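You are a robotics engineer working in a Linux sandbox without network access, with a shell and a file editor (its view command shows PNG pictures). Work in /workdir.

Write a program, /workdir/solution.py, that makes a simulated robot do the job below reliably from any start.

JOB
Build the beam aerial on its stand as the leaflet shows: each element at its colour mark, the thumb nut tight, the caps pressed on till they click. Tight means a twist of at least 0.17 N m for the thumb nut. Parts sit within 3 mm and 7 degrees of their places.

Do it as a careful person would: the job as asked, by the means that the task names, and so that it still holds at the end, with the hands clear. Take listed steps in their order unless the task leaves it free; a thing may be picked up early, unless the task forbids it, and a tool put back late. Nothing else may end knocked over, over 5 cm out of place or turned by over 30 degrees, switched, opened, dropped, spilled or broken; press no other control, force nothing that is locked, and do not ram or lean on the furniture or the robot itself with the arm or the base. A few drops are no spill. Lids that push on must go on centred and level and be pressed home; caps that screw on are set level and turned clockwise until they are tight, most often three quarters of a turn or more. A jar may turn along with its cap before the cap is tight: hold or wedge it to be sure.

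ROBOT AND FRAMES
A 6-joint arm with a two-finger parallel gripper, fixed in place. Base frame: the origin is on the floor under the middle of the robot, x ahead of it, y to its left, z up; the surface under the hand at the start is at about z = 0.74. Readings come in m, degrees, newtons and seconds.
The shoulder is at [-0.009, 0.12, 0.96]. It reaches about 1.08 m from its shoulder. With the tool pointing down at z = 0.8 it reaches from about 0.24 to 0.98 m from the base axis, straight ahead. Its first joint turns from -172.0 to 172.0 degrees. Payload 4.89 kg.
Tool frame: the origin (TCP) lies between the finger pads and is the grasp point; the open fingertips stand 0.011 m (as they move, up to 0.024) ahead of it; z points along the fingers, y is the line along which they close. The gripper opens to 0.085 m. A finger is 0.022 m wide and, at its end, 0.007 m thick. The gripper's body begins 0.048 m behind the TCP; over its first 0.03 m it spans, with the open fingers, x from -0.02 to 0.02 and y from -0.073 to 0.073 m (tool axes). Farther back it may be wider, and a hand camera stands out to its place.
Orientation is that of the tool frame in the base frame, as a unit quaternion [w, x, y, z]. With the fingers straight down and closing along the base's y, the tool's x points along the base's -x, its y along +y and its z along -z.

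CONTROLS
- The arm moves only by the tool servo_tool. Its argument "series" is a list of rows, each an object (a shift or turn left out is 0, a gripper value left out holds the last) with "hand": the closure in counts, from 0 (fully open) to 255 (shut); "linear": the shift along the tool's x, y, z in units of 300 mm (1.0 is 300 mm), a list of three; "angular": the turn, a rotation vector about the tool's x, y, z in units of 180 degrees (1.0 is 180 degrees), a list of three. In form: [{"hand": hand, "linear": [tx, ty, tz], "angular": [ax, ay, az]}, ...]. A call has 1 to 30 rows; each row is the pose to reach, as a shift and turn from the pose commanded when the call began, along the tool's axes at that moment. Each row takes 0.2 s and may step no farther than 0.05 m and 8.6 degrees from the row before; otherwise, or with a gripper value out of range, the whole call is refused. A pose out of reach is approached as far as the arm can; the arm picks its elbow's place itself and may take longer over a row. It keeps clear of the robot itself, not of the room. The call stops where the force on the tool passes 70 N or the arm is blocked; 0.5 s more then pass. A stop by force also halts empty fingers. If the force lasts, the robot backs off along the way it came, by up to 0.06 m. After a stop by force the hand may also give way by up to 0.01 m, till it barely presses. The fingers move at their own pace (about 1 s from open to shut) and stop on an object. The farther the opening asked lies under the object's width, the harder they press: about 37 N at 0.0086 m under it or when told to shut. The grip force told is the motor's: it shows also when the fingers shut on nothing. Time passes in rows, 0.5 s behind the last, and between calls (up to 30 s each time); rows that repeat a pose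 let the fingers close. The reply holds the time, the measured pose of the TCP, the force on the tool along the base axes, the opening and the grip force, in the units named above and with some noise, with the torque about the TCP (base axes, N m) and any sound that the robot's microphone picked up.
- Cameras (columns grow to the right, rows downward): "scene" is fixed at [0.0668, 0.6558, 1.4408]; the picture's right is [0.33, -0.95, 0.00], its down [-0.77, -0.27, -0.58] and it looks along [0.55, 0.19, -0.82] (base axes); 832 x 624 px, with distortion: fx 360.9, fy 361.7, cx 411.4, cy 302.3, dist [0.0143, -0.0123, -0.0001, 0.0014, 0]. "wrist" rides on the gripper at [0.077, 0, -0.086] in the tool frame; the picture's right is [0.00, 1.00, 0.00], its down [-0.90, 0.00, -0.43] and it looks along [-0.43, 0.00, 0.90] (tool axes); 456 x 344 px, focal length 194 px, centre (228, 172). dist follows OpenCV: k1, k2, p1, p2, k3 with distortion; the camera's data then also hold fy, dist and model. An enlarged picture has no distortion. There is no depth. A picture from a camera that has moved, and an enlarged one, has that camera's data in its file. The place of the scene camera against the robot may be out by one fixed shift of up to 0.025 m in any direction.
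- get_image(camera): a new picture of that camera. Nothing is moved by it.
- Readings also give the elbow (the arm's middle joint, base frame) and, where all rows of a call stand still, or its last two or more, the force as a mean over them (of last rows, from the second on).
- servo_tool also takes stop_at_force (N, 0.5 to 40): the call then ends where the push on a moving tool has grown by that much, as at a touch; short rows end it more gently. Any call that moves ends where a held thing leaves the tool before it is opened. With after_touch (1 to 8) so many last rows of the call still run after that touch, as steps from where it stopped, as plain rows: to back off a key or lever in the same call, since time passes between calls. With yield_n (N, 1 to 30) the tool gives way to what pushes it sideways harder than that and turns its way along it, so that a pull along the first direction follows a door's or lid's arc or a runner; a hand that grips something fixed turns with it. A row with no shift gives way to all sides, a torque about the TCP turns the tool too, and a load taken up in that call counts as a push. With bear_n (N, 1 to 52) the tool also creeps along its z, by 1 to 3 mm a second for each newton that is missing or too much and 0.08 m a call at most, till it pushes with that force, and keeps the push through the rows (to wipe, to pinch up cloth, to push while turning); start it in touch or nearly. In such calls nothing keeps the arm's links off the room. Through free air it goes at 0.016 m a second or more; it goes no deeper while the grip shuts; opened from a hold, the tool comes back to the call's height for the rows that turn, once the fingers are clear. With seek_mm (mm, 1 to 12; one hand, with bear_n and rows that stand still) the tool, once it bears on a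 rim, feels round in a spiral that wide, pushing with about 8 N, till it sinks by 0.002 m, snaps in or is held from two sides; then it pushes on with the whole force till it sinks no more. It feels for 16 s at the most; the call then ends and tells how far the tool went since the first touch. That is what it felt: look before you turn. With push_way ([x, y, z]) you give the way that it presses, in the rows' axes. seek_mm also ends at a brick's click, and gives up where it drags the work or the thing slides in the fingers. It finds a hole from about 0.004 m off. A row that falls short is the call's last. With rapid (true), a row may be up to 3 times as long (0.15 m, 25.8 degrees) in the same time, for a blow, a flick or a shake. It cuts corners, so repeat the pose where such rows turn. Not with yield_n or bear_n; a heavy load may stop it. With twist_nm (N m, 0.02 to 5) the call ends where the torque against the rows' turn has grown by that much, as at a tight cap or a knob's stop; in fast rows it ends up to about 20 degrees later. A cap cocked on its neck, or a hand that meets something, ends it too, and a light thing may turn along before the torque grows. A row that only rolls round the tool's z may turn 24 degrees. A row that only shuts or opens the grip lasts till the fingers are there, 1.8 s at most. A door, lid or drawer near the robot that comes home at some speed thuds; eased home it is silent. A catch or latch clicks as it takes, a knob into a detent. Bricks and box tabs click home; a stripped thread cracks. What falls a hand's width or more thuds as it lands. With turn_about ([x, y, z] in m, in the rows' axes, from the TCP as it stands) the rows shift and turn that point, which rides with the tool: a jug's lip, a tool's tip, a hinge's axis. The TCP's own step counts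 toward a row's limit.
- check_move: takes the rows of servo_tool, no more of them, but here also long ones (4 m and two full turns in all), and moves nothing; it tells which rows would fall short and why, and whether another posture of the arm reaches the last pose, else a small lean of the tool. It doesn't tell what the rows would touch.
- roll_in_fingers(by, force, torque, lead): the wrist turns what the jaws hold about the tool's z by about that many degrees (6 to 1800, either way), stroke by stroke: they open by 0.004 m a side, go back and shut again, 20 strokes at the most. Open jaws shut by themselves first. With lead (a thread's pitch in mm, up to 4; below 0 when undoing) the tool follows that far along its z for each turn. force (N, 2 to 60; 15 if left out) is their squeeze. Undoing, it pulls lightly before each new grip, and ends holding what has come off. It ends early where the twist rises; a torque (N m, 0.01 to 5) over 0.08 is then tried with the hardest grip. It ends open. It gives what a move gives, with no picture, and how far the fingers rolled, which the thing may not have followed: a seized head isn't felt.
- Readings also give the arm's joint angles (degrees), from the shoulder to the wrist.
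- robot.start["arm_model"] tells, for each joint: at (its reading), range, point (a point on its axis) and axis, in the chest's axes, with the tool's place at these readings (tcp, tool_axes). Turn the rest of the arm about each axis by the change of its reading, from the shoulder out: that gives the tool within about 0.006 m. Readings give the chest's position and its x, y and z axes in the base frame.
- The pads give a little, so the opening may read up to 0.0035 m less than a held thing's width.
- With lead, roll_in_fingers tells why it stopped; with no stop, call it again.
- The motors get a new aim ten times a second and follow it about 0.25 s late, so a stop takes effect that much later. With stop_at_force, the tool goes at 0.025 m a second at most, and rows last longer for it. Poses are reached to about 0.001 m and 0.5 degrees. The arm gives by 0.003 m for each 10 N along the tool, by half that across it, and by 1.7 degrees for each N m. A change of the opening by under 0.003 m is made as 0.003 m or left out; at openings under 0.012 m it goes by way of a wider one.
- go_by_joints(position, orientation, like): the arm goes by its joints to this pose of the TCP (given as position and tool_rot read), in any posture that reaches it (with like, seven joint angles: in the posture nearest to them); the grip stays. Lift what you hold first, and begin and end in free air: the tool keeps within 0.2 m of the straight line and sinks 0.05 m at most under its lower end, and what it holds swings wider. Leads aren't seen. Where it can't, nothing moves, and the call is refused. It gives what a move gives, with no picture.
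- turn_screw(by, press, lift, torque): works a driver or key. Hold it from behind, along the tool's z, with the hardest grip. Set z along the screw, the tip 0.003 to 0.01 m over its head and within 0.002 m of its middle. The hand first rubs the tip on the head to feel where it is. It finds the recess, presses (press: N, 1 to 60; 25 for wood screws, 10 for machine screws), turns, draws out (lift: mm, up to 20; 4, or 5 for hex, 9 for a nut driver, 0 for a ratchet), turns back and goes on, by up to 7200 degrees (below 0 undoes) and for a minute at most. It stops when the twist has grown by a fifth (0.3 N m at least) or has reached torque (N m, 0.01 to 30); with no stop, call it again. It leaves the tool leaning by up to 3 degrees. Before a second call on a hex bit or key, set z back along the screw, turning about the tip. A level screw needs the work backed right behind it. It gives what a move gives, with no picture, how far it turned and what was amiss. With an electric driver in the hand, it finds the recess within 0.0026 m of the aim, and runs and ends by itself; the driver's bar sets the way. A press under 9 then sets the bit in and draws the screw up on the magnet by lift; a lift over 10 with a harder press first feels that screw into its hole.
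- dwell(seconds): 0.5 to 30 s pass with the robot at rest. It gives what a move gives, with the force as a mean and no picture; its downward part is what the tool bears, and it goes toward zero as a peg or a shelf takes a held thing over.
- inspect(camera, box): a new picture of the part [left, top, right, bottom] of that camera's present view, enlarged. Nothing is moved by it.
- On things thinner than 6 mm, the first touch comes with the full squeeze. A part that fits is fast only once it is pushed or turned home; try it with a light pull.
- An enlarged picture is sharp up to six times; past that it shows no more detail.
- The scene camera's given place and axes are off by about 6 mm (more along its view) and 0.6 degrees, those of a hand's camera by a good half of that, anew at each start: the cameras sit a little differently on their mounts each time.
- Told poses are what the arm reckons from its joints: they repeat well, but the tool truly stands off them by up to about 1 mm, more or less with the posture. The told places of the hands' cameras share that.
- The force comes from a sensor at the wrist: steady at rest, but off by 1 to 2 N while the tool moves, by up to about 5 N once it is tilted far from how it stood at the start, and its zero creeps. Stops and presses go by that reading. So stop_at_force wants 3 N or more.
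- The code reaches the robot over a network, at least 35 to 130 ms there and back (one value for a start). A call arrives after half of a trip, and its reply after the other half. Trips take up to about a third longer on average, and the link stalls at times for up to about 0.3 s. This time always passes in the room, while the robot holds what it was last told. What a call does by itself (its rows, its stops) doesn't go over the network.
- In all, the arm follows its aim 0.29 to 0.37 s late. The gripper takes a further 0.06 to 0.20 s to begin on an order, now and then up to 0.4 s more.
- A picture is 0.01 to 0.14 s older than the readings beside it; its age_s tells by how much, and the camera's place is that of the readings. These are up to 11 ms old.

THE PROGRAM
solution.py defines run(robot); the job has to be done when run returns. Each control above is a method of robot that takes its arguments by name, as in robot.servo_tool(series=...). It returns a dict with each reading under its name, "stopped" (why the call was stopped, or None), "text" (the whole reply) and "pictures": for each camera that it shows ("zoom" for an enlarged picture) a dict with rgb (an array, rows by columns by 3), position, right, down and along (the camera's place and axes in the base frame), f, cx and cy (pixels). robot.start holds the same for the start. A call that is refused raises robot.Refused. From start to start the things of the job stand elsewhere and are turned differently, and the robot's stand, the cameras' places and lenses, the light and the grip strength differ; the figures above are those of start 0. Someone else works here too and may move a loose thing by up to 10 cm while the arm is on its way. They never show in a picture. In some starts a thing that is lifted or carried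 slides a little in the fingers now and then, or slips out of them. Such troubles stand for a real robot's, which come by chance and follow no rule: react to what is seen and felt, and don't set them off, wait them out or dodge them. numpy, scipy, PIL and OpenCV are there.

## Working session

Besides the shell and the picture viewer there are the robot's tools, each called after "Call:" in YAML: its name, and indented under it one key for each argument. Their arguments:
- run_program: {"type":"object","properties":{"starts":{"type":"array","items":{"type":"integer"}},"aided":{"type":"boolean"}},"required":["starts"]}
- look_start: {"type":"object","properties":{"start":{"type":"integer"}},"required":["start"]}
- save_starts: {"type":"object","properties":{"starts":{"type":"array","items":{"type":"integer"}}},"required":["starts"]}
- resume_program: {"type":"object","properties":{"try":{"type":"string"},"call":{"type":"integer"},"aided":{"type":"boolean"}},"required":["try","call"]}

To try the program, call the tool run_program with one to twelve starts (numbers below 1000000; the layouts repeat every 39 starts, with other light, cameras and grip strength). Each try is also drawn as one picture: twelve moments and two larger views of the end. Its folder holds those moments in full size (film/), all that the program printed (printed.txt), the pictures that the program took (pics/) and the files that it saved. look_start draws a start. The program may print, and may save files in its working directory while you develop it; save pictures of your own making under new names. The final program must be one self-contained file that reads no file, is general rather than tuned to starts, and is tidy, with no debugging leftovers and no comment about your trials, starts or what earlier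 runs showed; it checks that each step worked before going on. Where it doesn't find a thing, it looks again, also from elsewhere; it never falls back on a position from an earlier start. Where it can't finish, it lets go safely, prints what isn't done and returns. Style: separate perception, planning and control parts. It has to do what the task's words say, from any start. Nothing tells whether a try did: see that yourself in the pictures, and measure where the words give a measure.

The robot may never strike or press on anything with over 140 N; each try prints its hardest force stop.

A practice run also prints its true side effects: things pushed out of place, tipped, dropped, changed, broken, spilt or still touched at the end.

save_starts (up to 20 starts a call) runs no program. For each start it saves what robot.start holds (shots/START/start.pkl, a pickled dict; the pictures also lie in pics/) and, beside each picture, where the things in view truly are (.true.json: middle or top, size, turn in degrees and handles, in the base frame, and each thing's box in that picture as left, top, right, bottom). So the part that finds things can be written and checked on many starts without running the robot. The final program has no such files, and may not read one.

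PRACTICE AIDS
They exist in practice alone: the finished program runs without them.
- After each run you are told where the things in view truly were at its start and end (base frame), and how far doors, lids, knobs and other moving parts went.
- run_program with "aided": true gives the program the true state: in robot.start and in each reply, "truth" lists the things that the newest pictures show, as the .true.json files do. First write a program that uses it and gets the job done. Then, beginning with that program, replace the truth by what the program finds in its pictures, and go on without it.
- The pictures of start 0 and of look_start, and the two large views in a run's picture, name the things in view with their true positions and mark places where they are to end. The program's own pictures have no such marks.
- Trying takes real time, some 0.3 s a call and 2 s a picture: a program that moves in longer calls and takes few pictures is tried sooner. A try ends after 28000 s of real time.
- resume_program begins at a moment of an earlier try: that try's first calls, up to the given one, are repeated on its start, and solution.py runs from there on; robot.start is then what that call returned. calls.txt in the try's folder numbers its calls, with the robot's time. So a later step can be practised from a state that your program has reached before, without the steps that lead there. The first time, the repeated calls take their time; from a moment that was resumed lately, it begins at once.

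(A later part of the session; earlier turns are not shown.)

```bash
cd /workdir; cat w/src/c_fit.py w/src/d_survey.py
```

```text
# =============================================================================
# Perception 1: pictures, and fitting a known shape to the edges in them
# =============================================================================

@dataclass
class Mounting:
    """How the hand's camera sits, against what its pictures tell of it."""
    told: np.ndarray                                            # its told pose on the tool
    drift: np.ndarray = field(default_factory=lambda: np.zeros(3))    # of told places, base frame
    correction: np.ndarray = field(default_factory=pose)        # its true pose in the told one
    lens: float = 1.0                                           # true focal length over told

    @property
    def on_tool(self):
        return self.told @ self.correction


def told_pose(picture):
    left, _, right = np.linalg.svd(np.array([picture["right"], picture["down"], picture["along"]]).T)
    return pose(picture["position"], left @ right)


class View:
    """A picture of the hand's camera, with the poses of camera and tool when it was taken."""

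    def __init__(self, picture, mounting, opening):
        self.rgb = np.ascontiguousarray(picture["rgb"])
        self.focal = picture["f"] * mounting.lens
        self.centre = np.array([picture["cx"], picture["cy"]], float) - 0.5
        self.size = np.array(self.rgb.shape[1::-1])
        self.pose = pose(-mounting.drift) @ told_pose(picture) @ mounting.correction
        self.tool = self.pose @ inverse(mounting.on_tool)
        self.hand = [(solid, self.tool) for solid in fingers(round(opening / MM)) + HAND_BODY[:2]]
        self._slopes = {}

    @property
    def eye(self):
        return place(self.pose)

    def pixels(self, in_camera):
        return in_camera[..., :2] / np.maximum(in_camera[..., 2:], 1e-3) * self.focal + self.centre

    def project(self, points):
        return self.pixels(apply(inverse(self.pose), points))

    def covers(self, pixels, border=0.0):
        return ((pixels >= border) & (pixels <= self.size - 1 - border)).all(axis=-1)

    def shows(self, points, screens=()):
        """Which points are in the picture, hidden neither by the hand nor by these (body, pose) pairs."""
        in_camera = apply(inverse(self.pose), points)
        shown = (in_camera[:, 2] > 0.02) & self.covers(self.pixels(in_camera), 3)
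        for body, where in [*self.hand, *screens]:
            to_body = inverse(where)
            shown[shown] = ~body.hides(apply(to_body, points[shown]), apply(to_body, self.eye))
        return shown

    def silhouette(self, screens, border=3):
        """The pixels that the hand and these (shape, pose) pairs cover, with a border round them."""
        mask = np.zeros(self.rgb.shape[:2], np.uint8)
        for solid, where in self.hand + [(solid, where) for shape, where in screens for solid in shape.solids]:
            corners = np.clip(self.project(apply(where, solid.corners)), -2e4, 2e4)
            cv2.fillConvexPoly(mask, cv2.convexHull(np.round(corners).astype(np.int32)), 1)
        return ndimage.binary_dilation(mask, iterations=border)

    def on_level(self, pixels, height):
        """Where the rays of these pixels meet the level plane at this height."""
        flat = (np.asarray(pixels, float) - self.centre) / self.focal
        rays = np.concatenate([flat, np.ones_like(flat[..., :1])], axis=-1) @ self.pose[:3, :3].T
        return self.eye + rays * (height - self.eye[2]) / np.minimum(rays[..., 2:], -1e-3)

    def slopes(self, blur):
        """Colour gradients (along columns, along rows), evened out between dark and bright parts."""
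        if blur not in self._slopes:
            smooth = cv2.GaussianBlur(16 * np.sqrt(self.rgb.astype(np.float32) + 8), (0, 0), blur)
            self._slopes[blur] = [cv2.Sobel(smooth, cv2.CV_32F, *order, scale=blur / 8) for order in ((1, 0), (0, 1))]
        return self._slopes[blur]

    def edge_strength(self, pixels, normals, blur):
        across, down = (sample(slope, pixels) for slope in self.slopes(blur))
        along_normal = np.linalg.norm(across * normals[..., :1] + down * normals[..., 1:], axis=-1)
        along_edge = np.linalg.norm(down * normals[..., :1] - across * normals[..., 1:], axis=-1)
        return np.maximum(along_normal - 0.7 * along_edge, 0.0)


def sample(image, pixels):
    """The image's values at an array of pixels; zero outside it."""
    flat = np.asarray(pixels, np.float32).reshape(-1, 2)
    padded = np.resize(flat, (-(-max(len(flat), 1) // 1024), 1024, 2))
    values = cv2.remap(image, padded, None, cv2.INTER_LINEAR)
    return values.reshape(-1, *image.shape[2:])[:len(flat)].reshape(*np.shape(pixels)[:-1], *image.shape[2:])


@dataclass
class Sight:
    """A shape in one view. `screens` are (shape, pose) pairs that may stand before it."""
    view: View
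    shape: Shape
    screens: list = field(default_factory=list)

    def edges(self, in_camera, limit=900):
        """Visible edge points of the shape, with their pixels and their normals in the picture."""
        index = self.shape.seen_from(place(inverse(in_camera)))
        points = apply(in_camera, self.shape.points[index])
        shown = self.view.shows(apply(self.view.pose, points), self.screens)
        index, points = index[shown], points[shown]
        if len(index) > limit:
            some = np.linspace(0, len(index) - 1, limit).astype(int)
            index, points = index[some], points[some]
        pixels = self.view.pixels(points)
        ahead = self.view.pixels(points + 0.1 * MM * self.shape.tangents[index] @ in_camera[:3, :3].T)
        return self.shape.points[index], pixels, unit(ahead - pixels)[:, ::-1] * (1, -1)

    def match(self, in_camera, reach):
        """For each visible edge point, the likeliest picture edge within `reach` pixels across it."""
        points, pixels, normals = self.edges(in_camera)
        steps = np.arange(-np.ceil(reach) - 1, np.ceil(reach) + 1.1, 0.5)
        spots = pixels[:, None] + steps[:, None] * normals[:, None]
        strength = self.view.edge_strength(spots, normals[:, None], 1.0)
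        middle = strength[:, 1:-1]
        peaks = np.where((middle >= strength[:, :-2]) & (middle > strength[:, 2:]), middle, 0.0)
        liking = np.sqrt(np.minimum(peaks, 30.0)) * np.exp(-0.5 * (steps[1:-1] / (0.7 * reach)) ** 2)
        rows, best = np.arange(len(points)), liking.argmax(axis=1)
        before, top, after = (strength[rows, best + k] for k in range(3))
        offsets = steps[best + 1] + 0.25 * (before - after) / np.minimum(before - 2 * top + after, -1e-6)
        trust = np.clip((peaks[rows, best] - 2.0) / 6.0, 0.0, 1.0)
        offsets = np.where(trust > 0, offsets, 0.0)
        return points, pixels + offsets[:, None] * normals, normals, trust

    def share_in_sight(self, where):
        """How much of the shape's side toward the camera is in the picture and not hidden."""
        points = apply(where, self.shape.points[self.shape.seen_from(apply(inverse(where), self.view.eye))])
        return float(np.mean(self.view.shows(points, self.screens)))

    def support(self, where):
        """The share of the visible edge points that the picture bears out, for this pose."""
        points, targets, _, trust = self.match(inverse(self.view.pose) @ where, 2)
        if len(points) <= 10:
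            return 0.0
        return float(np.mean(trust * (np.linalg.norm(self.view.project(apply(where, points)) - targets, axis=1) < 1.3)))


def fit_edges(sights, poses_in_camera, guess, leeway, reaches=(8, 5, 3, 2, 2)):
    """Adjusts parameters till the shapes' edges lie on the pictures' edges.

    `poses_in_camera` turns the parameters into one pose for each sight, and `leeway` tells how far
    each of them is expected to stray from the guess. Gives the parameters, and for each sight the
    share of its edge points that the picture bears out.
    """
    guess, leeway = np.array(guess, float), np.array(leeway, float)
    values, matches = guess.copy(), []

    def misses(trial):
        return [((sight.view.pixels(apply(where, points)) - targets) * normals).sum(axis=1)
                for sight, where, (points, targets, normals, _) in zip(sights, poses_in_camera(trial), matches)]

    for reach in reaches:
        matches = [sight.match(where, reach) for sight, where in zip(sights, poses_in_camera(values))]
        trust = np.concatenate([match[3] for match in matches])
        miss = np.concatenate(misses(values))
        slope = np.array([np.concatenate(misses(values + 1e-5 * axis)) - miss for axis in np.eye(len(values))]).T / 1e-5
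        step = np.zeros(len(values))
        for softness in (0.6, 0.4, 0.3, 0.3):
            weight = 0.05 * trust / (1 + ((miss + slope @ step) / (softness * reach)) ** 2) ** 2
            normal = slope.T @ (slope * weight[:, None]) + np.diag(leeway ** -2)
            step = -np.linalg.solve(normal, slope.T @ (weight * miss) + (values - guess) / leeway ** 2)
        values = values + step
    support = [float(np.mean(match[3] * (np.abs(miss) < 1.3))) if len(miss) > 10 else 0.0
               for match, miss in zip(matches, misses(values))]
    return values, support


def search_edges(sight, poses, moves, blur=2.0):
    """The best of these poses, each tried with all these shifts (base frame), and its edge score."""
    best = (-1.0, None)
    to_camera = inverse(sight.view.pose)
    for where in poses:
        points, _, normals = sight.edges(to_camera @ where, 250)
        if len(points) < 10:
            continue
        pixels = sight.view.pixels(apply(to_camera @ where, points) + (moves @ to_camera[:3, :3].T)[:, None])
        strength = sight.view.edge_strength(pixels, normals, blur)
        scores = (strength / (strength + 8.0)).mean(axis=1)
        if scores.max() > best[0]:
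            best = (float(scores.max()), pose(moves[scores.argmax()]) @ where)
    return best[1], best[0]


def grid(reach, step, first=X, second=Y):
    """Shifts that fill a square in the plane of two directions."""
    line = np.arange(-round(reach / step), round(reach / step) + 1) * step
    return (line[:, None, None] * first + line[None, :, None] * second).reshape(-1, 3)


def nudged(where, values):
    """A pose shifted along the base's axes (three values) and turned about the upright (radians)."""
    return pose(place(where) + values[:3], turn(Z, np.degrees(values[3]))[:3, :3] @ where[:3, :3])


def locate(sight, guess, reach, swing, rise=0.3 * MM):
    """Where a resting shape is, within `reach` and `swing` degrees of the guess, and its support."""
    to_camera = inverse(sight.view.pose)
    pixel = max(apply(to_camera, place(guess))[2], 0.05) / sight.view.focal
    blur = np.ceil(max(2.0, reach / 14 / pixel))
    stride = np.degrees(2 * blur * pixel / np.abs(sight.shape.box_corners()).max())
    turns = np.linspace(-swing, swing, 2 * round(swing / stride) + 1) if swing > stride / 2 else [0.0]
    poses = [nudged(guess, np.array([0, 0, 0, np.radians(degrees)])) for degrees in turns]
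    rough, _ = search_edges(sight, poses, grid(reach, blur * pixel), blur)
    if rough is None:
        return guess, 0.0
    values, support = fit_edges([sight], lambda trial: [to_camera @ nudged(rough, trial)], np.zeros(4),
                                (5 * MM, 5 * MM, rise, 0.1 if swing else 1e-6))
    return nudged(rough, values), support[0]


def calibrate(shots, stand, opening):
    """The camera's mounting and the stand's pose, from (tool pose, picture) pairs of the stand."""
    tools, told = np.array([tool for tool, _ in shots]), np.array([told_pose(picture) for _, picture in shots])
    turned = Rotation.from_matrix(tools[:, :3, :3].transpose(0, 2, 1) @ told[:, :3, :3]).mean().as_matrix()
    rows = [np.c_[camera[:3, :3] @ turned.T, np.eye(3)] for camera in told] + [np.c_[np.zeros((3, 3)), np.eye(3) / 20]]
    found = np.linalg.lstsq(np.vstack(rows), np.r_[(told - tools)[:, :3, 3].ravel(), 0, 0, 0], rcond=None)[0]
    mounting = Mounting(pose(found[:3], turned), found[3:])
    sights = [Sight(View(picture, mounting, opening), STAND) for _, picture in shots]
    leeway = np.array([20 * MM] * 3 + [0.1] + [8 * MM] * 3 + [0.02] * 3 + [0.01])

    def in_cameras(values):
        lens = np.diag([1 + values[10], 1 + values[10], 1, 1]) @ inverse(screw(values[4:10]))
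        return [lens @ inverse(sight.view.pose) @ nudged(stand, values) for sight in sights]

    singly = [locate(sight, stand, 18 * MM, 3, rise=10 * MM) for sight in sights]
    corners = STAND.box_corners()

    def misses(values):
        return np.concatenate([values / leeway] + [
            support * (sight.view.pixels(apply(where, corners)) - sight.view.project(apply(alone, corners))).ravel()
            for sight, where, (alone, support) in zip(sights, in_cameras(values), singly)])

    rough = least_squares(misses, np.zeros(len(leeway)), x_scale=leeway, loss="soft_l1").x
    values, support = fit_edges(sights, in_cameras, rough, leeway, (5, 3, 2, 2))
    mounting.correction, mounting.lens = screw(values[4:10]), 1 + values[10]
    stand = nudged(stand, values)
    views = [View(picture, mounting, opening) for _, picture in shots]

    def pin_support(where):
        return np.mean([Sight(view, LOCATING_PIN, [(STAND, where)]).support(where) for view in views])

    return mounting, max((stand, stand @ turn(Z, 180)), key=pin_support), float(np.median(support))


def locate_in_hand(sight, expected, reach, swing):
    """A held shape's pose in the tool's frame, and its support. It may slide and pivot between the pads."""
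    tool, pads = sight.view.tool, shift(z=18 * MM)
    stride = np.degrees(1.0 * MM / np.abs(sight.shape.box_corners()[:, 0]).max())
    poses = [tool @ pads @ turn(Y, degrees) @ inverse(pads) @ expected
             for degrees in np.linspace(-swing, swing, 2 * round(swing / max(stride, 0.7)) + 1)]
    rough, _ = search_edges(sight, poses, grid(reach, 0.5 * MM, tool[:3, 0], tool[:3, 2]), 3.0)
    if rough is None:
        return expected, 0.0

    def held(values):
        return pads @ screw(values) @ inverse(pads) @ inverse(tool) @ rough

    values, support = fit_edges([sight], lambda trial: [inverse(sight.view.pose) @ tool @ held(trial)], np.zeros(6),
                                (2 * MM, 0.5 * MM, 2 * MM, 0.005, 0.05, 0.005), (10, 6, 4, 3, 2, 2))
    return held(values), support[0]


# =============================================================================
# Perception 2: the camera, and what lies on the table
# =============================================================================

BORNE_OUT = 0.42    # a shape counts as seen when this share of its edges shows


class Camera:
    """Takes pictures with the hand's camera."""

    def __init__(self, robot, arm):
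        self.robot, self.arm = robot, arm
        self.sample = robot.start["pictures"]["wrist"]
        self.mounting = Mounting(inverse(arm.tool) @ told_pose(self.sample))

    def whole(self):
        return View(self.robot.get_image(camera="wrist")["pictures"]["wrist"], self.mounting, self.arm.opening)

    def enlarge(self, points, margin):
        """An enlarged picture that holds these points and a margin (metres) round them."""
        size = np.array(self.sample["rgb"].shape[1::-1])
        in_camera = apply(inverse(self.arm.tool @ self.mounting.on_tool), points)
        scale = self.sample["f"] / np.maximum(in_camera[:, 2:], 0.03)
        pixels = in_camera[:, :2] * scale + (self.sample["cx"], self.sample["cy"])
        low, high = (pixels - margin * scale).min(axis=0), (pixels + margin * scale).max(axis=0)
        extent = size * np.clip(((high - low) / size).max(), 1 / 6, 1.0)
        corner = np.clip((low + high - extent) / 2, 0, size - extent)
        box = [int(round(value)) for value in (*corner, *(corner + extent))]
        return self.robot.inspect(camera="wrist", box=box)["pictures"]["zoom"]

    def close_up(self, shape, where, margin, within=1.0):
        """A view of a shape, or of as much of it as lies `within` so far of its origin."""
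        picture = self.enlarge(apply(where, np.clip(shape.box_corners(), -within, within)), margin)
        return View(picture, self.mounting, self.arm.opening)


def hue_and_saturation(colours):
    hsv = cv2.cvtColor(np.asarray(colours, np.float32).reshape(-1, 1, 3), cv2.COLOR_RGB2HSV)
    return hsv[:, 0, 0].reshape(colours.shape[:-1]), hsv[:, 0, 1].reshape(colours.shape[:-1])


def colour_masks(tint):
    """For each colour of the kit, its pixels in a picture that is scaled to one on the table."""
    hue, saturation = hue_and_saturation(tint)
    lightness = tint.max(axis=2)
    nearest = np.argmin([np.abs(wrap(hue - value)) for value in HUES.values()], axis=0)
    vivid = (saturation > 0.35) & (lightness > 0.35)
    masks = {name: vivid & (nearest == index) for index, name in enumerate(HUES)}
    return {**masks, "white": ~vivid & (tint.min(axis=2) > 1.15), "black": ~vivid & (lightness < 0.62)}


@dataclass
class Blob:
    """A patch of one colour, as it would lie on a level plane."""
    centre: np.ndarray
    length: float
    width: float
    bearing: float


def blobs(view, mask, height):
    count, labels = cv2.connectedComponents(cv2.morphologyEx(mask.astype(np.uint8), cv2.MORPH_CLOSE, np.ones((3, 3))))
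    found = []
    for label in range(1, count):
        pixels = np.argwhere(labels == label)[:, ::-1]
        if len(pixels) >= 6:
            points = view.on_level(pixels, height)[:, :2]
            centre, sides, angle = cv2.minAreaRect((points / MM).astype(np.float32))
            found.append(Blob(np.r_[np.array(centre) * MM, height], max(sides) * MM, min(sides) * MM,
                              angle + 90 * (sides[1] > sides[0])))
    return sorted(found, key=lambda blob: -blob.length * blob.width)


class TableMap:
    """Which cells of the table's plane have been seen, and which of them as bare table."""
    CELL = 0.005

    def __init__(self, stand):
        line = np.arange(-0.9, 0.9, self.CELL)
        self.points = place(stand) + line[:, None, None] * X + line[None, :, None] * Y
        self.round_stand = np.abs(np.linalg.norm(self.points - place(stand), axis=2) - 0.1) < 0.04
        self.seen, self.bare = np.zeros((2, len(line), len(line)), bool)

    def read(self, view, hidden):
        """Enters a view. Gives its picture scaled to one on the table, and the table's extent in it."""
        pixels = np.clip(view.project(self.points), -2e4, 2e4)

        def cells(mask):
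            return sample(mask.astype(np.float32), pixels) > 0.9

        def mask_of(chosen):
            return tuple(np.round(pixels[chosen]).astype(int).T[::-1])

        shown = cells(~hidden)
        seeds = shown & (self.round_stand | self.bare)
        smooth, sharp = (cv2.GaussianBlur(view.rgb.astype(np.float32) + 1, (0, 0), blur) for blur in (1.3, 0.6))
        extent, table = np.zeros(hidden.shape, np.uint8), np.zeros(hidden.shape, np.float32)
        if seeds.sum() < 50:
            return sharp, extent > 0
        colour = np.median(smooth[mask_of(seeds)], axis=0)
        light = np.log((smooth / colour).mean(axis=2))
        even = (hue_and_saturation(smooth / colour)[1] < 0.07) & (np.abs(light) < 0.35)
        labels, count = ndimage.label(shown & cells(even & (ndimage.morphological_gradient(light, 3) < 0.07)))
        areas = np.bincount(labels.ravel(), minlength=count + 1) * self.CELL ** 2
        wide = (labels > 0) & (areas[labels] > 0.04)
        seeded = (labels > 0) & np.isin(labels, labels[seeds & (wide | self.bare)])
        bare = seeded | (wide & np.isin(labels, labels[ndimage.binary_dilation(seeded, iterations=20)]))
        self.seen |= shown
        self.bare |= bare
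        if self.bare.any():
            outline = cv2.convexHull(pixels[self.bare & (np.abs(pixels) < 2e3).all(axis=2)].astype(np.int32))
            cv2.fillConvexPoly(extent, outline, 1)
        table[mask_of(bare)] = 1
        weight = cv2.GaussianBlur(table, (0, 0), 15)[..., None] + 1e-3
        shading = (cv2.GaussianBlur(smooth * table[..., None], (0, 0), 15) + 1e-3 * colour) / weight
        return sharp / shading, (extent > 0) & ~hidden

    def rectangle(self, cells):
        """The pose and half sides of the smallest rectangle round these cells."""
        centre, sides, angle = cv2.minAreaRect((self.points[cells][:, :2] / MM).astype(np.float32))
        return pose((*np.array(centre) * MM, self.points[0, 0, 2])) @ turn(Z, angle), np.array(sides) * MM / 2

    def top(self):
        return self.rectangle(ndimage.binary_opening(self.bare, iterations=3))

    def bulky(self):
        """Rectangles round what covers the table over more than any part of the kit does."""
        top, halves = self.top()
        inside = (np.abs(apply(inverse(top), self.points)[..., :2]) < halves - 0.02).all(axis=2)
        disc = cv2.getStructuringElement(cv2.MORPH_ELLIPSE, (13, 13))
        covered = ndimage.binary_opening(self.seen & ~self.bare & inside, disc)
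        labels, count = ndimage.label(covered)
        return [self.rectangle(labels == label) for label in range(1, count + 1)]

    def spots(self):
        """Points of the table, a few centimetres apart and well away from its edges."""
        top, halves = self.top()
        points = self.points[::6, ::6][self.bare[::6, ::6]]
        return points[(np.abs(apply(inverse(top), points)[:, :2]) < halves - 0.1).all(axis=1)]


class Scene:
    """What is known of the workplace."""

    def __init__(self, stand, leaflet):
        self.stand, self.leaflet = stand, leaflet
        self.map = TableMap(stand)
        self.parts = []

    @property
    def level(self):
        return self.stand[2, 3]

    def paper(self):
        if self.leaflet is None:
            return []
        return [(LEAFLET, self.leaflet @ LEAFLET_SLOPE), (LEAFLET_FOOT, self.leaflet)]

    def things(self, without=None):
        """The (shape, pose) pairs of the stand and of the parts."""
        return [(STAND, self.stand)] + [(part.kind.shape, part.pose) for part in self.parts if part is not without]

    def near(self, where, reach, without=None):
        return [(shape, other) for shape, other in self.things(without)
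                if shape.distance(apply(inverse(other), place(where))) < reach]

    def boom(self):
        return next((part for part in self.parts if part.kind is BOOM and part.mounted), None)

    def loose(self, kind=None):
        return [part for part in self.parts if not part.mounted and kind in (None, part.kind)]

    def missing(self):
        return [kind for kind, count in KIT.items() if sum(part.kind is kind for part in self.parts) < count]


def find_stand(camera, level):
    """The stand's pose, but for a half turn, if it is in view."""
    view = camera.whole()
    masks = colour_masks(cv2.GaussianBlur(view.rgb.astype(np.float32), (0, 0), 1.0) / np.median(view.rgb))
    best, best_support = None, 0.4
    for blob in blobs(view, masks["teal"] & ~view.silhouette([]), level + 0.02)[:8]:
        if 0.05 < blob.width and blob.length < 0.25 and flat_distance(blob.centre, view.eye) < 0.8:
            guess = pose(blob.centre - 0.02 * Z)
            where, support = locate(Sight(camera.close_up(STAND, guess, 0.05), STAND), guess, 0.04, 90, 10 * MM)
            if support > best_support:
                best, best_support = where, support
    return best


def find_leaflet(view, stand):
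    """The pose of the leaflet's lower edge: where pale paper within its outline meets darker table."""
    tint, _ = TableMap(stand).read(view, view.silhouette([]))
    paper = ndimage.binary_fill_holes(colour_masks(tint)["white"])
    paper = ndimage.binary_opening(paper, iterations=8)
    border = view.on_level(np.argwhere(paper & ~ndimage.binary_erosion(paper))[:, ::-1], stand[2, 3])
    border = border[np.linalg.norm(border - place(stand), axis=1) < 0.6]
    if not len(border):
        return None
    pale = cv2.GaussianBlur(np.clip((tint.min(axis=2) - 1) / 0.25, 0, 1), (0, 0), 1.0)
    rim = [(x, 0, 0, 1) for x in np.linspace(-200, 200, 21)]
    rim += [(side * 211, y, -side, 0) for side in SIDES for y in np.linspace(10, 90, 9)]
    inner, outer = (apply(LEAFLET_SLOPE, [(x + step * dx, y + step * dy, 0) for x, y, dx, dy in rim]) * MM
                    for step in (7, -7))

    def contrast(degrees, places):
        inside, outside = (sample(pale, view.project(places[:, None] + apply(turn(Z, degrees), points)))
                           for points in (inner, outer))
        scores = (inside - outside).mean(axis=1)
        return scores.max(), degrees, places[scores.argmax()]

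    facing = bearing(place(stand) - view.eye) - 90
    _, degrees, spot = max((contrast(facing + swing, border) for swing in range(-80, 81, 2)), key=lambda c: c[0])
    score, degrees, spot = max((contrast(degrees + swing / 2, spot + grid(0.015, 0.002)) for swing in range(-6, 7)),
                               key=lambda c: c[0])
    return pose(spot) @ turn(Z, degrees) if score > 0.35 else None


def resting(kind, attitude, centre, degrees, level):
    """The pose of a part that lies on the table in this attitude, its middle over this point."""
    turned = turn(Z, degrees) @ attitude
    middle = apply(turned, (kind.shape.low + kind.shape.high) / 2)
    lowest = apply(turned, np.vstack([solid.corners for solid in kind.shape.solids]))[:, 2].min()
    return shift(centre[0] - middle[0], centre[1] - middle[1], level - lowest) @ turned


def recognise(camera, scene, kind, blob):
    """The part of this kind that makes this blob, or None."""
    sides = (kind.shape.high - kind.shape.low)[:2]
    if sides.max() > 0.1:
        if not 0.65 * sides.max() < blob.length < 1.25 * sides.max():
            return None
        reach, swing = 0.012 + abs(sides.max() - blob.length) / 2, 7
        bearings = [blob.bearing - 90 * sides.argmax() + half for half in (0, 180) if half == 0 or half not in kind.twins]
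    else:
        if not 0.007 < blob.length < 0.075:
            return None
        reach, swing, bearings = 0.01 + blob.length / 4, 0 if kind.twins is ROUND else 90, [0]
    guesses = [resting(kind, pose(), blob.centre, degrees, scene.level) for degrees in bearings]
    view = camera.close_up(kind.shape, guesses[0], reach + 0.005)
    sight = Sight(view, kind.shape, scene.near(guesses[0], 0.2))
    where, support = max((locate(sight, guess, reach, swing) for guess in guesses), key=lambda found: found[1])
    trace("recognise", kind.name, place(where), round(support, 2), view=view, items=[(kind.shape, where, sight.screens)])
    return Part(kind, where) if support > BORNE_OUT and sight.share_in_sight(where) > 0.6 else None


def scan(camera, scene):
    """Adds to the scene the parts that show from where the camera is, and maps the table."""
    view = camera.whole()
    tint, extent = scene.map.read(view, view.silhouette(scene.things() + scene.paper()))
    masks = colour_masks(tint)
    for kind in scene.missing():
        known = view.silhouette(scene.things(), 2)
        for blob in blobs(view, masks[kind.colour] & extent & ~known, scene.level + 0.012):
            if not scene.near(pose(blob.centre), 0.003) and (part := recognise(camera, scene, kind, blob)):
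                middle = pose(apply(part.pose, (kind.shape.low + kind.shape.high) / 2))
                if not scene.near(middle, 0.002):
                    scene.parts.append(part)
```

```bash
cd /workdir; cat w/src/e_planning.py w/src/f_control.py
```

```text
# =============================================================================
# Planning: reach, clearance, grasps and paths
# =============================================================================

class Boxes:
    """A set of boxes, each with its own pose and half sides."""

    def __init__(self, frames, halves):
        self.frames, self.halves = np.reshape(frames, (-1, 4, 4)), np.reshape(halves, (-1, 3))

    @classmethod
    def round(cls, solids, margin=0.0):
        low, high = (np.array([end(solid.corners, axis=0) for solid in solids]) for end in (np.min, np.max))
        return cls([pose(middle) for middle in (low + high) / 2], (high - low) / 2 + margin)

    @classmethod
    def bar(cls, start, end, side, radius):
        along = unit(end - start)
        return cls(pose((start + end) / 2, np.c_[along, side, np.cross(along, side)]),
                   (np.linalg.norm(end - start) / 2 + radius, radius, radius))

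    @classmethod
    def join(cls, sets):
        return cls(np.concatenate([boxes.frames for boxes in sets]), np.concatenate([boxes.halves for boxes in sets]))

    def at(self, where):
        return Boxes(where @ self.frames, self.halves)

    def gap(self, other, enough=0.02):
        """The least distance between the two sets (never overrated), up to `enough`."""
        apart = other.frames[None, :, :3, 3] - self.frames[:, None, :3, 3]
        outside = np.abs(np.einsum("ijk,jkl->ijl", apart, other.frames[:, :3, :3])) - other.halves
        mine, theirs = np.nonzero(outside.max(axis=2) < np.linalg.norm(self.halves, axis=1)[:, None] + enough)
        if not len(mine):
            return enough
        first, second = (frames[:, :3, :3].transpose(0, 2, 1) for frames in (self.frames[mine], other.frames[theirs]))
        crossed = np.cross(first[:, :, None], second[:, None]).reshape(-1, 9, 3)
        axes = unit(np.concatenate([first, second, crossed], axis=1))
        gaps = np.abs(axes @ apart[mine, theirs, :, None])
        for sides, halves in ((first, self.halves[mine]), (second, other.halves[theirs])):
            gaps -= np.abs(axes @ sides.transpose(0, 2, 1)) @ halves[:, :, None]
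        gaps[np.linalg.norm(axes, axis=2) < 0.5] = -1.0
        return min(enough, float(gaps.max(axis=1).min()))


@functools.lru_cache(maxsize=None)
def shape_boxes(shape):
    return Boxes.round(shape.solids)


@functools.lru_cache(maxsize=None)
def hand_boxes(opening):
    return Boxes.round(fingers(opening) + HAND_BODY)


class Kinematics:
    """The arm's build, read from the robot's own model, and its posture for a pose of the tool."""

    def __init__(self, start):
        model = start["arm_model"]
        points = np.array(model["point"]) + start["chest position"]
        axes = np.array(model["axis"])
        self.base = points[0]
        self.upper_arm = np.linalg.norm(np.cross(points[3] - points[1], axes[1]))
        self.forearm = np.linalg.norm(np.cross(points[4] - points[3], axes[1]))
        self.side_step = (points[5] - points[0]) @ axes[1]
        self.wrist_link = abs((points[6] - points[5]) @ axes[5])
        self.hand_length = (np.array(model["tcp"]) + start["chest position"] - points[5]) @ axes[6]
        self.roll_limit = model["range"][6][1] - 4

    def wrist(self, position, axis):
        """The wrist's centre, the elbow's axis and the way from the wrist back along its last link."""
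        centre = position - self.hand_length * axis
        slant = np.arcsin(min(1.0, self.side_step / flat_distance(centre, self.base)))
        left = heading(bearing(centre - self.base) - np.degrees(slant) + 90)
        return centre, left, unit(np.cross(left, axis))

    def roll(self, tool):
        """The last joint's angle; at zero the camera is on the robot's side of the hand."""
        back = self.wrist(place(tool), tool[:3, 2])[2]
        return float(np.degrees(np.arctan2(np.cross(back, tool[:3, 0]) @ tool[:3, 2], back @ tool[:3, 0])))

    def tool(self, position, axis, roll):
        back = self.wrist(position, axis)[2]
        return pose(position, np.c_[back, np.cross(axis, back), axis]) @ turn(Z, roll)

    def links(self, tool):
        """Boxes round the wrist and the forearm, or None where the arm can't take this pose."""
        centre, left, back = self.wrist(place(tool), tool[:3, 2])
        bend = centre + self.wrist_link * back
        end = bend - self.side_step * left
        span = np.linalg.norm(end - self.base)
        if not 0.2 < span < self.upper_arm + self.forearm - 0.012 or abs(self.roll(tool)) > self.roll_limit:
            return None
        outward = (end - self.base) / span
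        along = (span ** 2 + self.upper_arm ** 2 - self.forearm ** 2) / (2 * span)
        elbow = self.base + along * outward + np.sqrt(self.upper_arm ** 2 - along ** 2) * np.cross(outward, left)
        if (elbow - self.base) @ np.cross(left, Z) < -0.09:
            return None     # leaning back, the upper arm would meet the robot's body
        return Boxes.join([Boxes.bar(centre, bend, left, 0.05), Boxes.bar(bend, end, back, 0.05),
                           Boxes.bar(end, elbow, left, 0.055)])

    def swung(self, tool, degrees):
        """This pose, carried round the first joint."""
        return pose(self.base) @ turn(Z, degrees) @ pose(-self.base) @ tool

    def between(self, start, end):
        """Poses from one to the other in short steps, round the base and within the last joint's range."""
        sweep = wrap(bearing(place(end) - self.base) - bearing(place(start) - self.base))
        distance, end = np.linalg.norm(place(end) - place(start)), self.swung(end, -sweep)
        ends = [np.r_[place(tool), tool[:3, 2], self.roll(tool)] for tool in (start, end)]
        turning = abs(sweep) + abs(ends[1][6] - ends[0][6]) + 60 * np.linalg.norm(ends[1][3:6] - ends[0][3:6])
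        count = int(max(distance / 0.03, turning / 6)) + 1
        mixes = [(t, (1 - t) * ends[0] + t * ends[1]) for t in np.arange(1, count + 1) / count]
        return [self.swung(self.tool(mix[:3], unit(mix[3:6]), mix[6]), t * sweep) for t, mix in mixes]

    def drawn_in(self, tool, distance, height):
        """This pose, at another height and so much nearer to the robot."""
        position = place(tool) - distance * heading(bearing(place(tool) - self.base))
        return self.tool(np.r_[position[:2], height], tool[:3, 2], self.roll(tool))

    def looking_at(self, point, camera, distance, roll, lean):
        """The tool's pose that has this point in the middle of the picture; it leans outward by `lean`."""
        axis = np.sin(np.radians(lean)) * heading(bearing(point - self.base)) - np.cos(np.radians(lean)) * Z
        tool = self.tool(point, axis, roll)
        return pose(point - apply(tool @ camera, distance * Z)) @ tool


STAND_OFF = 0.045       # the hand stops this far from a part before it takes it
SPARE = 10              # millimetres that the jaws open beyond a part's width


@dataclass
class Grasp:
    """A way to take a part. `tool` is the hand's pose in the part's frame, `twin` turns that frame."""
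    tool: np.ndarray
    width: float
    opening: float
    twin: float = 0.0
    cost: float = 0.0


def grasp_of(grip, lean, skew=0.0):
    """The grasp that leans about the line along which the pads close, that line being `skew` off."""
    across = heading(grip.across + skew)
    upright = pose((grip.along * MM, 0, grip.floor * MM), np.c_[np.cross(across, -Z), across, -Z])
    side = 11 * MM * np.sign(lean)
    corner = -side * np.cos(np.radians(lean)) * (1 - abs(lean) / 60)
    tool = upright @ shift(corner) @ turn(Y, lean) @ shift(side, 0, -fingertips(grip.width) * MM)
    span = (grip.width + 22 * abs(np.sin(np.radians(skew)))) / np.cos(np.radians(skew))
    return Grasp(tool, grip.width, round(span + SPARE), cost=abs(lean) / 8 + abs(skew) / 3 + abs(grip.along) / 25)


class Planner:
    """Finds grasps and paths that keep clear of all that the scene holds."""

    def __init__(self, kinematics, scene):
        self.kinematics, self.scene = kinematics, scene
        self.furniture = []

    def note_furniture(self):
        """Takes from the table's map the wall behind the table and whatever is bulky on it."""
        top, halves = self.scene.map.top()
        sides = [(top @ turn(Z, 90 * k) @ shift(halves[k % 2] + 0.11), halves[k % 2]) for k in range(4)]
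        wall, _ = min(sides, key=lambda side: (side[1] > halves.min(), -flat_distance(place(side[0]), self.kinematics.base)))
        self.furniture = [Boxes(wall, (0.1, 2.0, 2.0))]
        self.furniture += [Boxes(where, (*(halves + 0.015), 0.14)) for where, halves in self.scene.map.bulky()]

    def obstacles(self, without=None, extra=()):
        table = Boxes(shift(z=self.scene.level - 0.5), (3.0, 3.0, 0.5))
        paper = [Boxes.round(shape.solids, 0.008).at(where) for shape, where in self.scene.paper()]
        things = [shape_boxes(shape).at(where) for shape, where in [*self.scene.things(without), *extra]]
        return Boxes.join([table, *paper, *self.furniture, *things])

    def clearance(self, tool, opening, obstacles, load=None):
        """How clear the arm, the hand and a load (boxes in the tool's frame) are; -1 out of reach."""
        links = self.kinematics.links(tool)
        if links is None:
            return -1.0
        carried = [load.at(tool)] if load else []
        return Boxes.join([links, hand_boxes(round(opening)).at(tool), *carried]).gap(obstacles)

    def path(self, start, goal, opening, obstacles, load=None):
        """Poses that lead up from the start, across and down to the goal, or None."""
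        arm = self.kinematics

        def leg(first, second, margin):
            poses = arm.between(first, second)
            return poses if all(self.clearance(p, opening, obstacles, load) >= margin for p in poses) else None

        def climb(end, height):
            margin = min(0.01, self.clearance(end, opening, obstacles, load) - 0.002)
            ups = (arm.drawn_in(end, distance, height) for distance in (0, 0.02, 0.05, 0.1, 0.18))
            return next((up for up in ups if leg(end, up, margin) and arm.links(up)), None)

        if self.clearance(goal, opening, obstacles, load) < 0.002:
            return None
        for rise in (0, 0.03, 0.07, 0.12, 0.2, 0.3):
            height = max(start[2, 3], goal[2, 3]) + rise
            up, over = climb(start, height), climb(goal, height)
            if up is None or over is None:
                continue
            for distance in (0, 0.1, 0.2):
                stops = [up, arm.drawn_in(up, distance, height), arm.drawn_in(over, distance, height), over]
                if all(leg(first, second, 0.01) for first, second in zip(stops, stops[1:])):
                    stops = [start, *stops, goal]
                    return [p for first, second in zip(stops, stops[1:]) if not np.allclose(first, second, atol=1e-4)
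                            for p in arm.between(first, second)] or [goal]
        return None

    def strain(self, tool, clearance):
        """What speaks against a pose: little room, and the last joint near its end."""
        return 2.0 * max(0.0, 1 - clearance / 0.008) + (self.kinematics.roll(tool) / 150) ** 2

    def picking(self, part, grasp, obstacles):
        """This grasp on the best of the part's twin poses, or None."""
        load = shape_boxes(part.kind.shape).at(inverse(grasp.tool))
        if hand_boxes(grasp.opening).gap(load) < 0.002:
            return None
        options = []
        for twin in part.kind.twins:
            tool = part.pose @ turn(Z, twin) @ grasp.tool
            room = self.clearance(tool, grasp.opening, obstacles)
            if room < 0.0025:
                continue
            others = [self.clearance(tool @ shift(z=-STAND_OFF * t), grasp.opening, obstacles) for t in (0.5, 1)]
            others += [self.clearance(shift(z=STAND_OFF * t) @ tool, grasp.width, obstacles, load) for t in (0.4, 1)]
            if min(others) >= 0.0025:
                options.append(replace(grasp, twin=twin, cost=grasp.cost + self.strain(tool, min(others))))
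        return min(options, key=lambda option: option.cost, default=None)

    def placing(self, kind, tool_on_part, opening, seat, obstacles):
        """The best twin of a seat for a part that is held like this, and its cost; or None."""
        options = []
        for twin in kind.twins:
            tool = seat @ turn(Z, twin) @ tool_on_part
            room = [self.clearance(shift(z=height) @ tool, opening, obstacles) for height in (kind.drop, 0.03, 0.06)]
            if min(room) >= 0.0005:
                options.append((seat @ turn(Z, twin), self.strain(tool, min(room[1:]))))
        return min(options, key=lambda option: option[1], default=None)

    def direct(self, part, seat, extra=()):
        """The best grasp with which a part goes from where it lies to its seat, or None."""
        obstacles, options = self.obstacles(part, extra), []
        for grip, lean in itertools.product(part.kind.grips, (0,) if part.kind is NUT else (0, -12, 12)):
            grasp = self.picking(part, grasp_of(grip, lean), obstacles)
            if grasp and (placed := self.placing(part.kind, grasp.tool, grasp.opening, seat, obstacles)):
                options.append(replace(grasp, cost=grasp.cost + placed[1]))
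        return min(options, key=lambda option: option.cost, default=None)

    def grasps(self, part, extra=()):
        """All the grasps that get a part off the table, the best first."""
        obstacles = self.obstacles(part, extra)
        skews = (0, -20, 20, -40, 40) if part.kind in ELEMENTS.values() else (0,)
        options = [self.picking(part, grasp_of(grip, lean, skew), obstacles)
                   for grip, lean, skew in itertools.product(part.kind.grips, range(-48, 49, 12), skews)]
        return sorted(filter(None, options), key=lambda option: option.cost)

    def parking(self, part, tool_on_part, opening, extra=()):
        """A free pose on the table, in easy reach, where a part that is held like this can be left."""
        obstacles = self.obstacles(part, extra)
        raised = Boxes(obstacles.frames[1:], obstacles.halves[1:])
        column = Boxes(pose((part.kind.shape.low + part.kind.shape.high) / 2),
                       (part.kind.shape.high - part.kind.shape.low) / 2 + (0.03, 0.03, 0.12))
        spots = self.scene.map.spots()
        radii = np.linalg.norm((spots - self.kinematics.base)[:, :2], axis=1)
        costs = np.linalg.norm(spots - place(part.pose), axis=1) + 4 * np.maximum(np.abs(radii - 0.66) - 0.14, 0)
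        for spot in spots[np.argsort(costs)][:400]:
            for swing in (0, 180, 30, -30, 150, -150, 90, -90):
                degrees = bearing(spot - self.kinematics.base) + 180 + swing - bearing(tool_on_part[:3, 0])
                where = pose(spot) @ turn(Z, degrees)
                if column.at(where).gap(raised) > 0 and all(
                        self.clearance(shift(z=height) @ where @ tool_on_part, opening, raised) > 0.012
                        for height in (0, STAND_OFF)) and self.clearance(where @ tool_on_part, opening, obstacles) > 0:
                    return where
        return None


# =============================================================================
# Control: the arm and the jaws
# =============================================================================

class Setback(Exception):
    """A step went wrong in a way that another try may mend."""


class Arm:
    """Moves the tool through poses of the base frame, and keeps the latest readings."""
    COUNTS, OPENINGS = (255, 225, 200, 170, 128, 0), (0, 9.9, 18.0, 27.9, 41.8, 85.3)

    def __init__(self, robot):
        self.robot = robot
        self.note(robot.start)
        self.aim = self.tool

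    def note(self, reply):
        self.reply = reply
        self.tool = pose(reply["position"], Rotation.from_quat(np.roll(reply["tool_rot"], -1)).as_matrix())
        self.opening = reply["opening"]
        self.force = np.array(reply["ft_force"])

    def follow(self, poses, jaws=None, **options):
        """Goes through poses that lie close together. Tells whether it got there without a stop."""
        steps = []
        for start, end in zip([self.aim, *poses], poses):
            step = inverse(start) @ end
            count = int(max(np.linalg.norm(place(step)) / 0.045, angle_of(step) / 8)) + 1
            steps += [blend(start, end, (k + 1) / count) for k in range(count)]
        for first in range(0, len(steps), 30):
            moves = [inverse(self.aim) @ step for step in steps[first:first + 30]]
            rows = [{"linear": (place(move) / 0.3).tolist(), "angular": (rotation_vector(move) / np.pi).tolist()}
                    for move in moves]
            if jaws is not None:
                rows[0]["hand"] = round(float(np.interp(jaws, self.OPENINGS, self.COUNTS)))
            self.note(self.robot.servo_tool(series=rows, **options))
            self.aim = steps[first:first + 30][-1]
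            if self.reply["stopped"]:
                self.aim = self.tool
                return False
        return True

    def travel(self, poses):
        """Goes through free air and comes to rest at the last pose."""
        if not self.follow([*poses, poses[-1], poses[-1]]):
            raise Setback(f"the arm was stopped on its way: {self.reply['stopped']}")
        if np.linalg.norm(place(self.tool) - place(self.aim)) > 1.5 * MM:
            self.trim(self.aim, 1.0 * MM)

    def trim(self, goal, tolerance=0.45 * MM):
        """Makes small moves until the readings show the tool at the goal."""
        for _ in range(6):
            error = inverse(self.tool) @ goal
            if np.linalg.norm(place(error)) < tolerance and angle_of(error) < 0.4:
                break
            self.aim = self.tool
            self.follow([goal] * 3)
        self.aim = goal

    def feel(self, goal, force):
        """Goes slowly and straight toward the goal. Tells whether it touched something before."""
        count = int(np.linalg.norm(place(goal) - place(self.aim)) / (2 * MM)) + 1
        return not self.follow([blend(self.aim, goal, (k + 1) / count) for k in range(count)], stop_at_force=force)

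    def rise(self, height):
        self.travel([shift(z=height * k / 3) @ self.aim for k in (1, 2, 3)])

    def set_jaws(self, opening):
        """Opens or shuts the jaws to so many millimetres; at zero they grip as hard as they can."""
        self.follow([self.aim] * 3, jaws=opening)

    def roll(self, **options):
        self.note(self.robot.roll_in_fingers(**options))
        self.aim = self.tool
```

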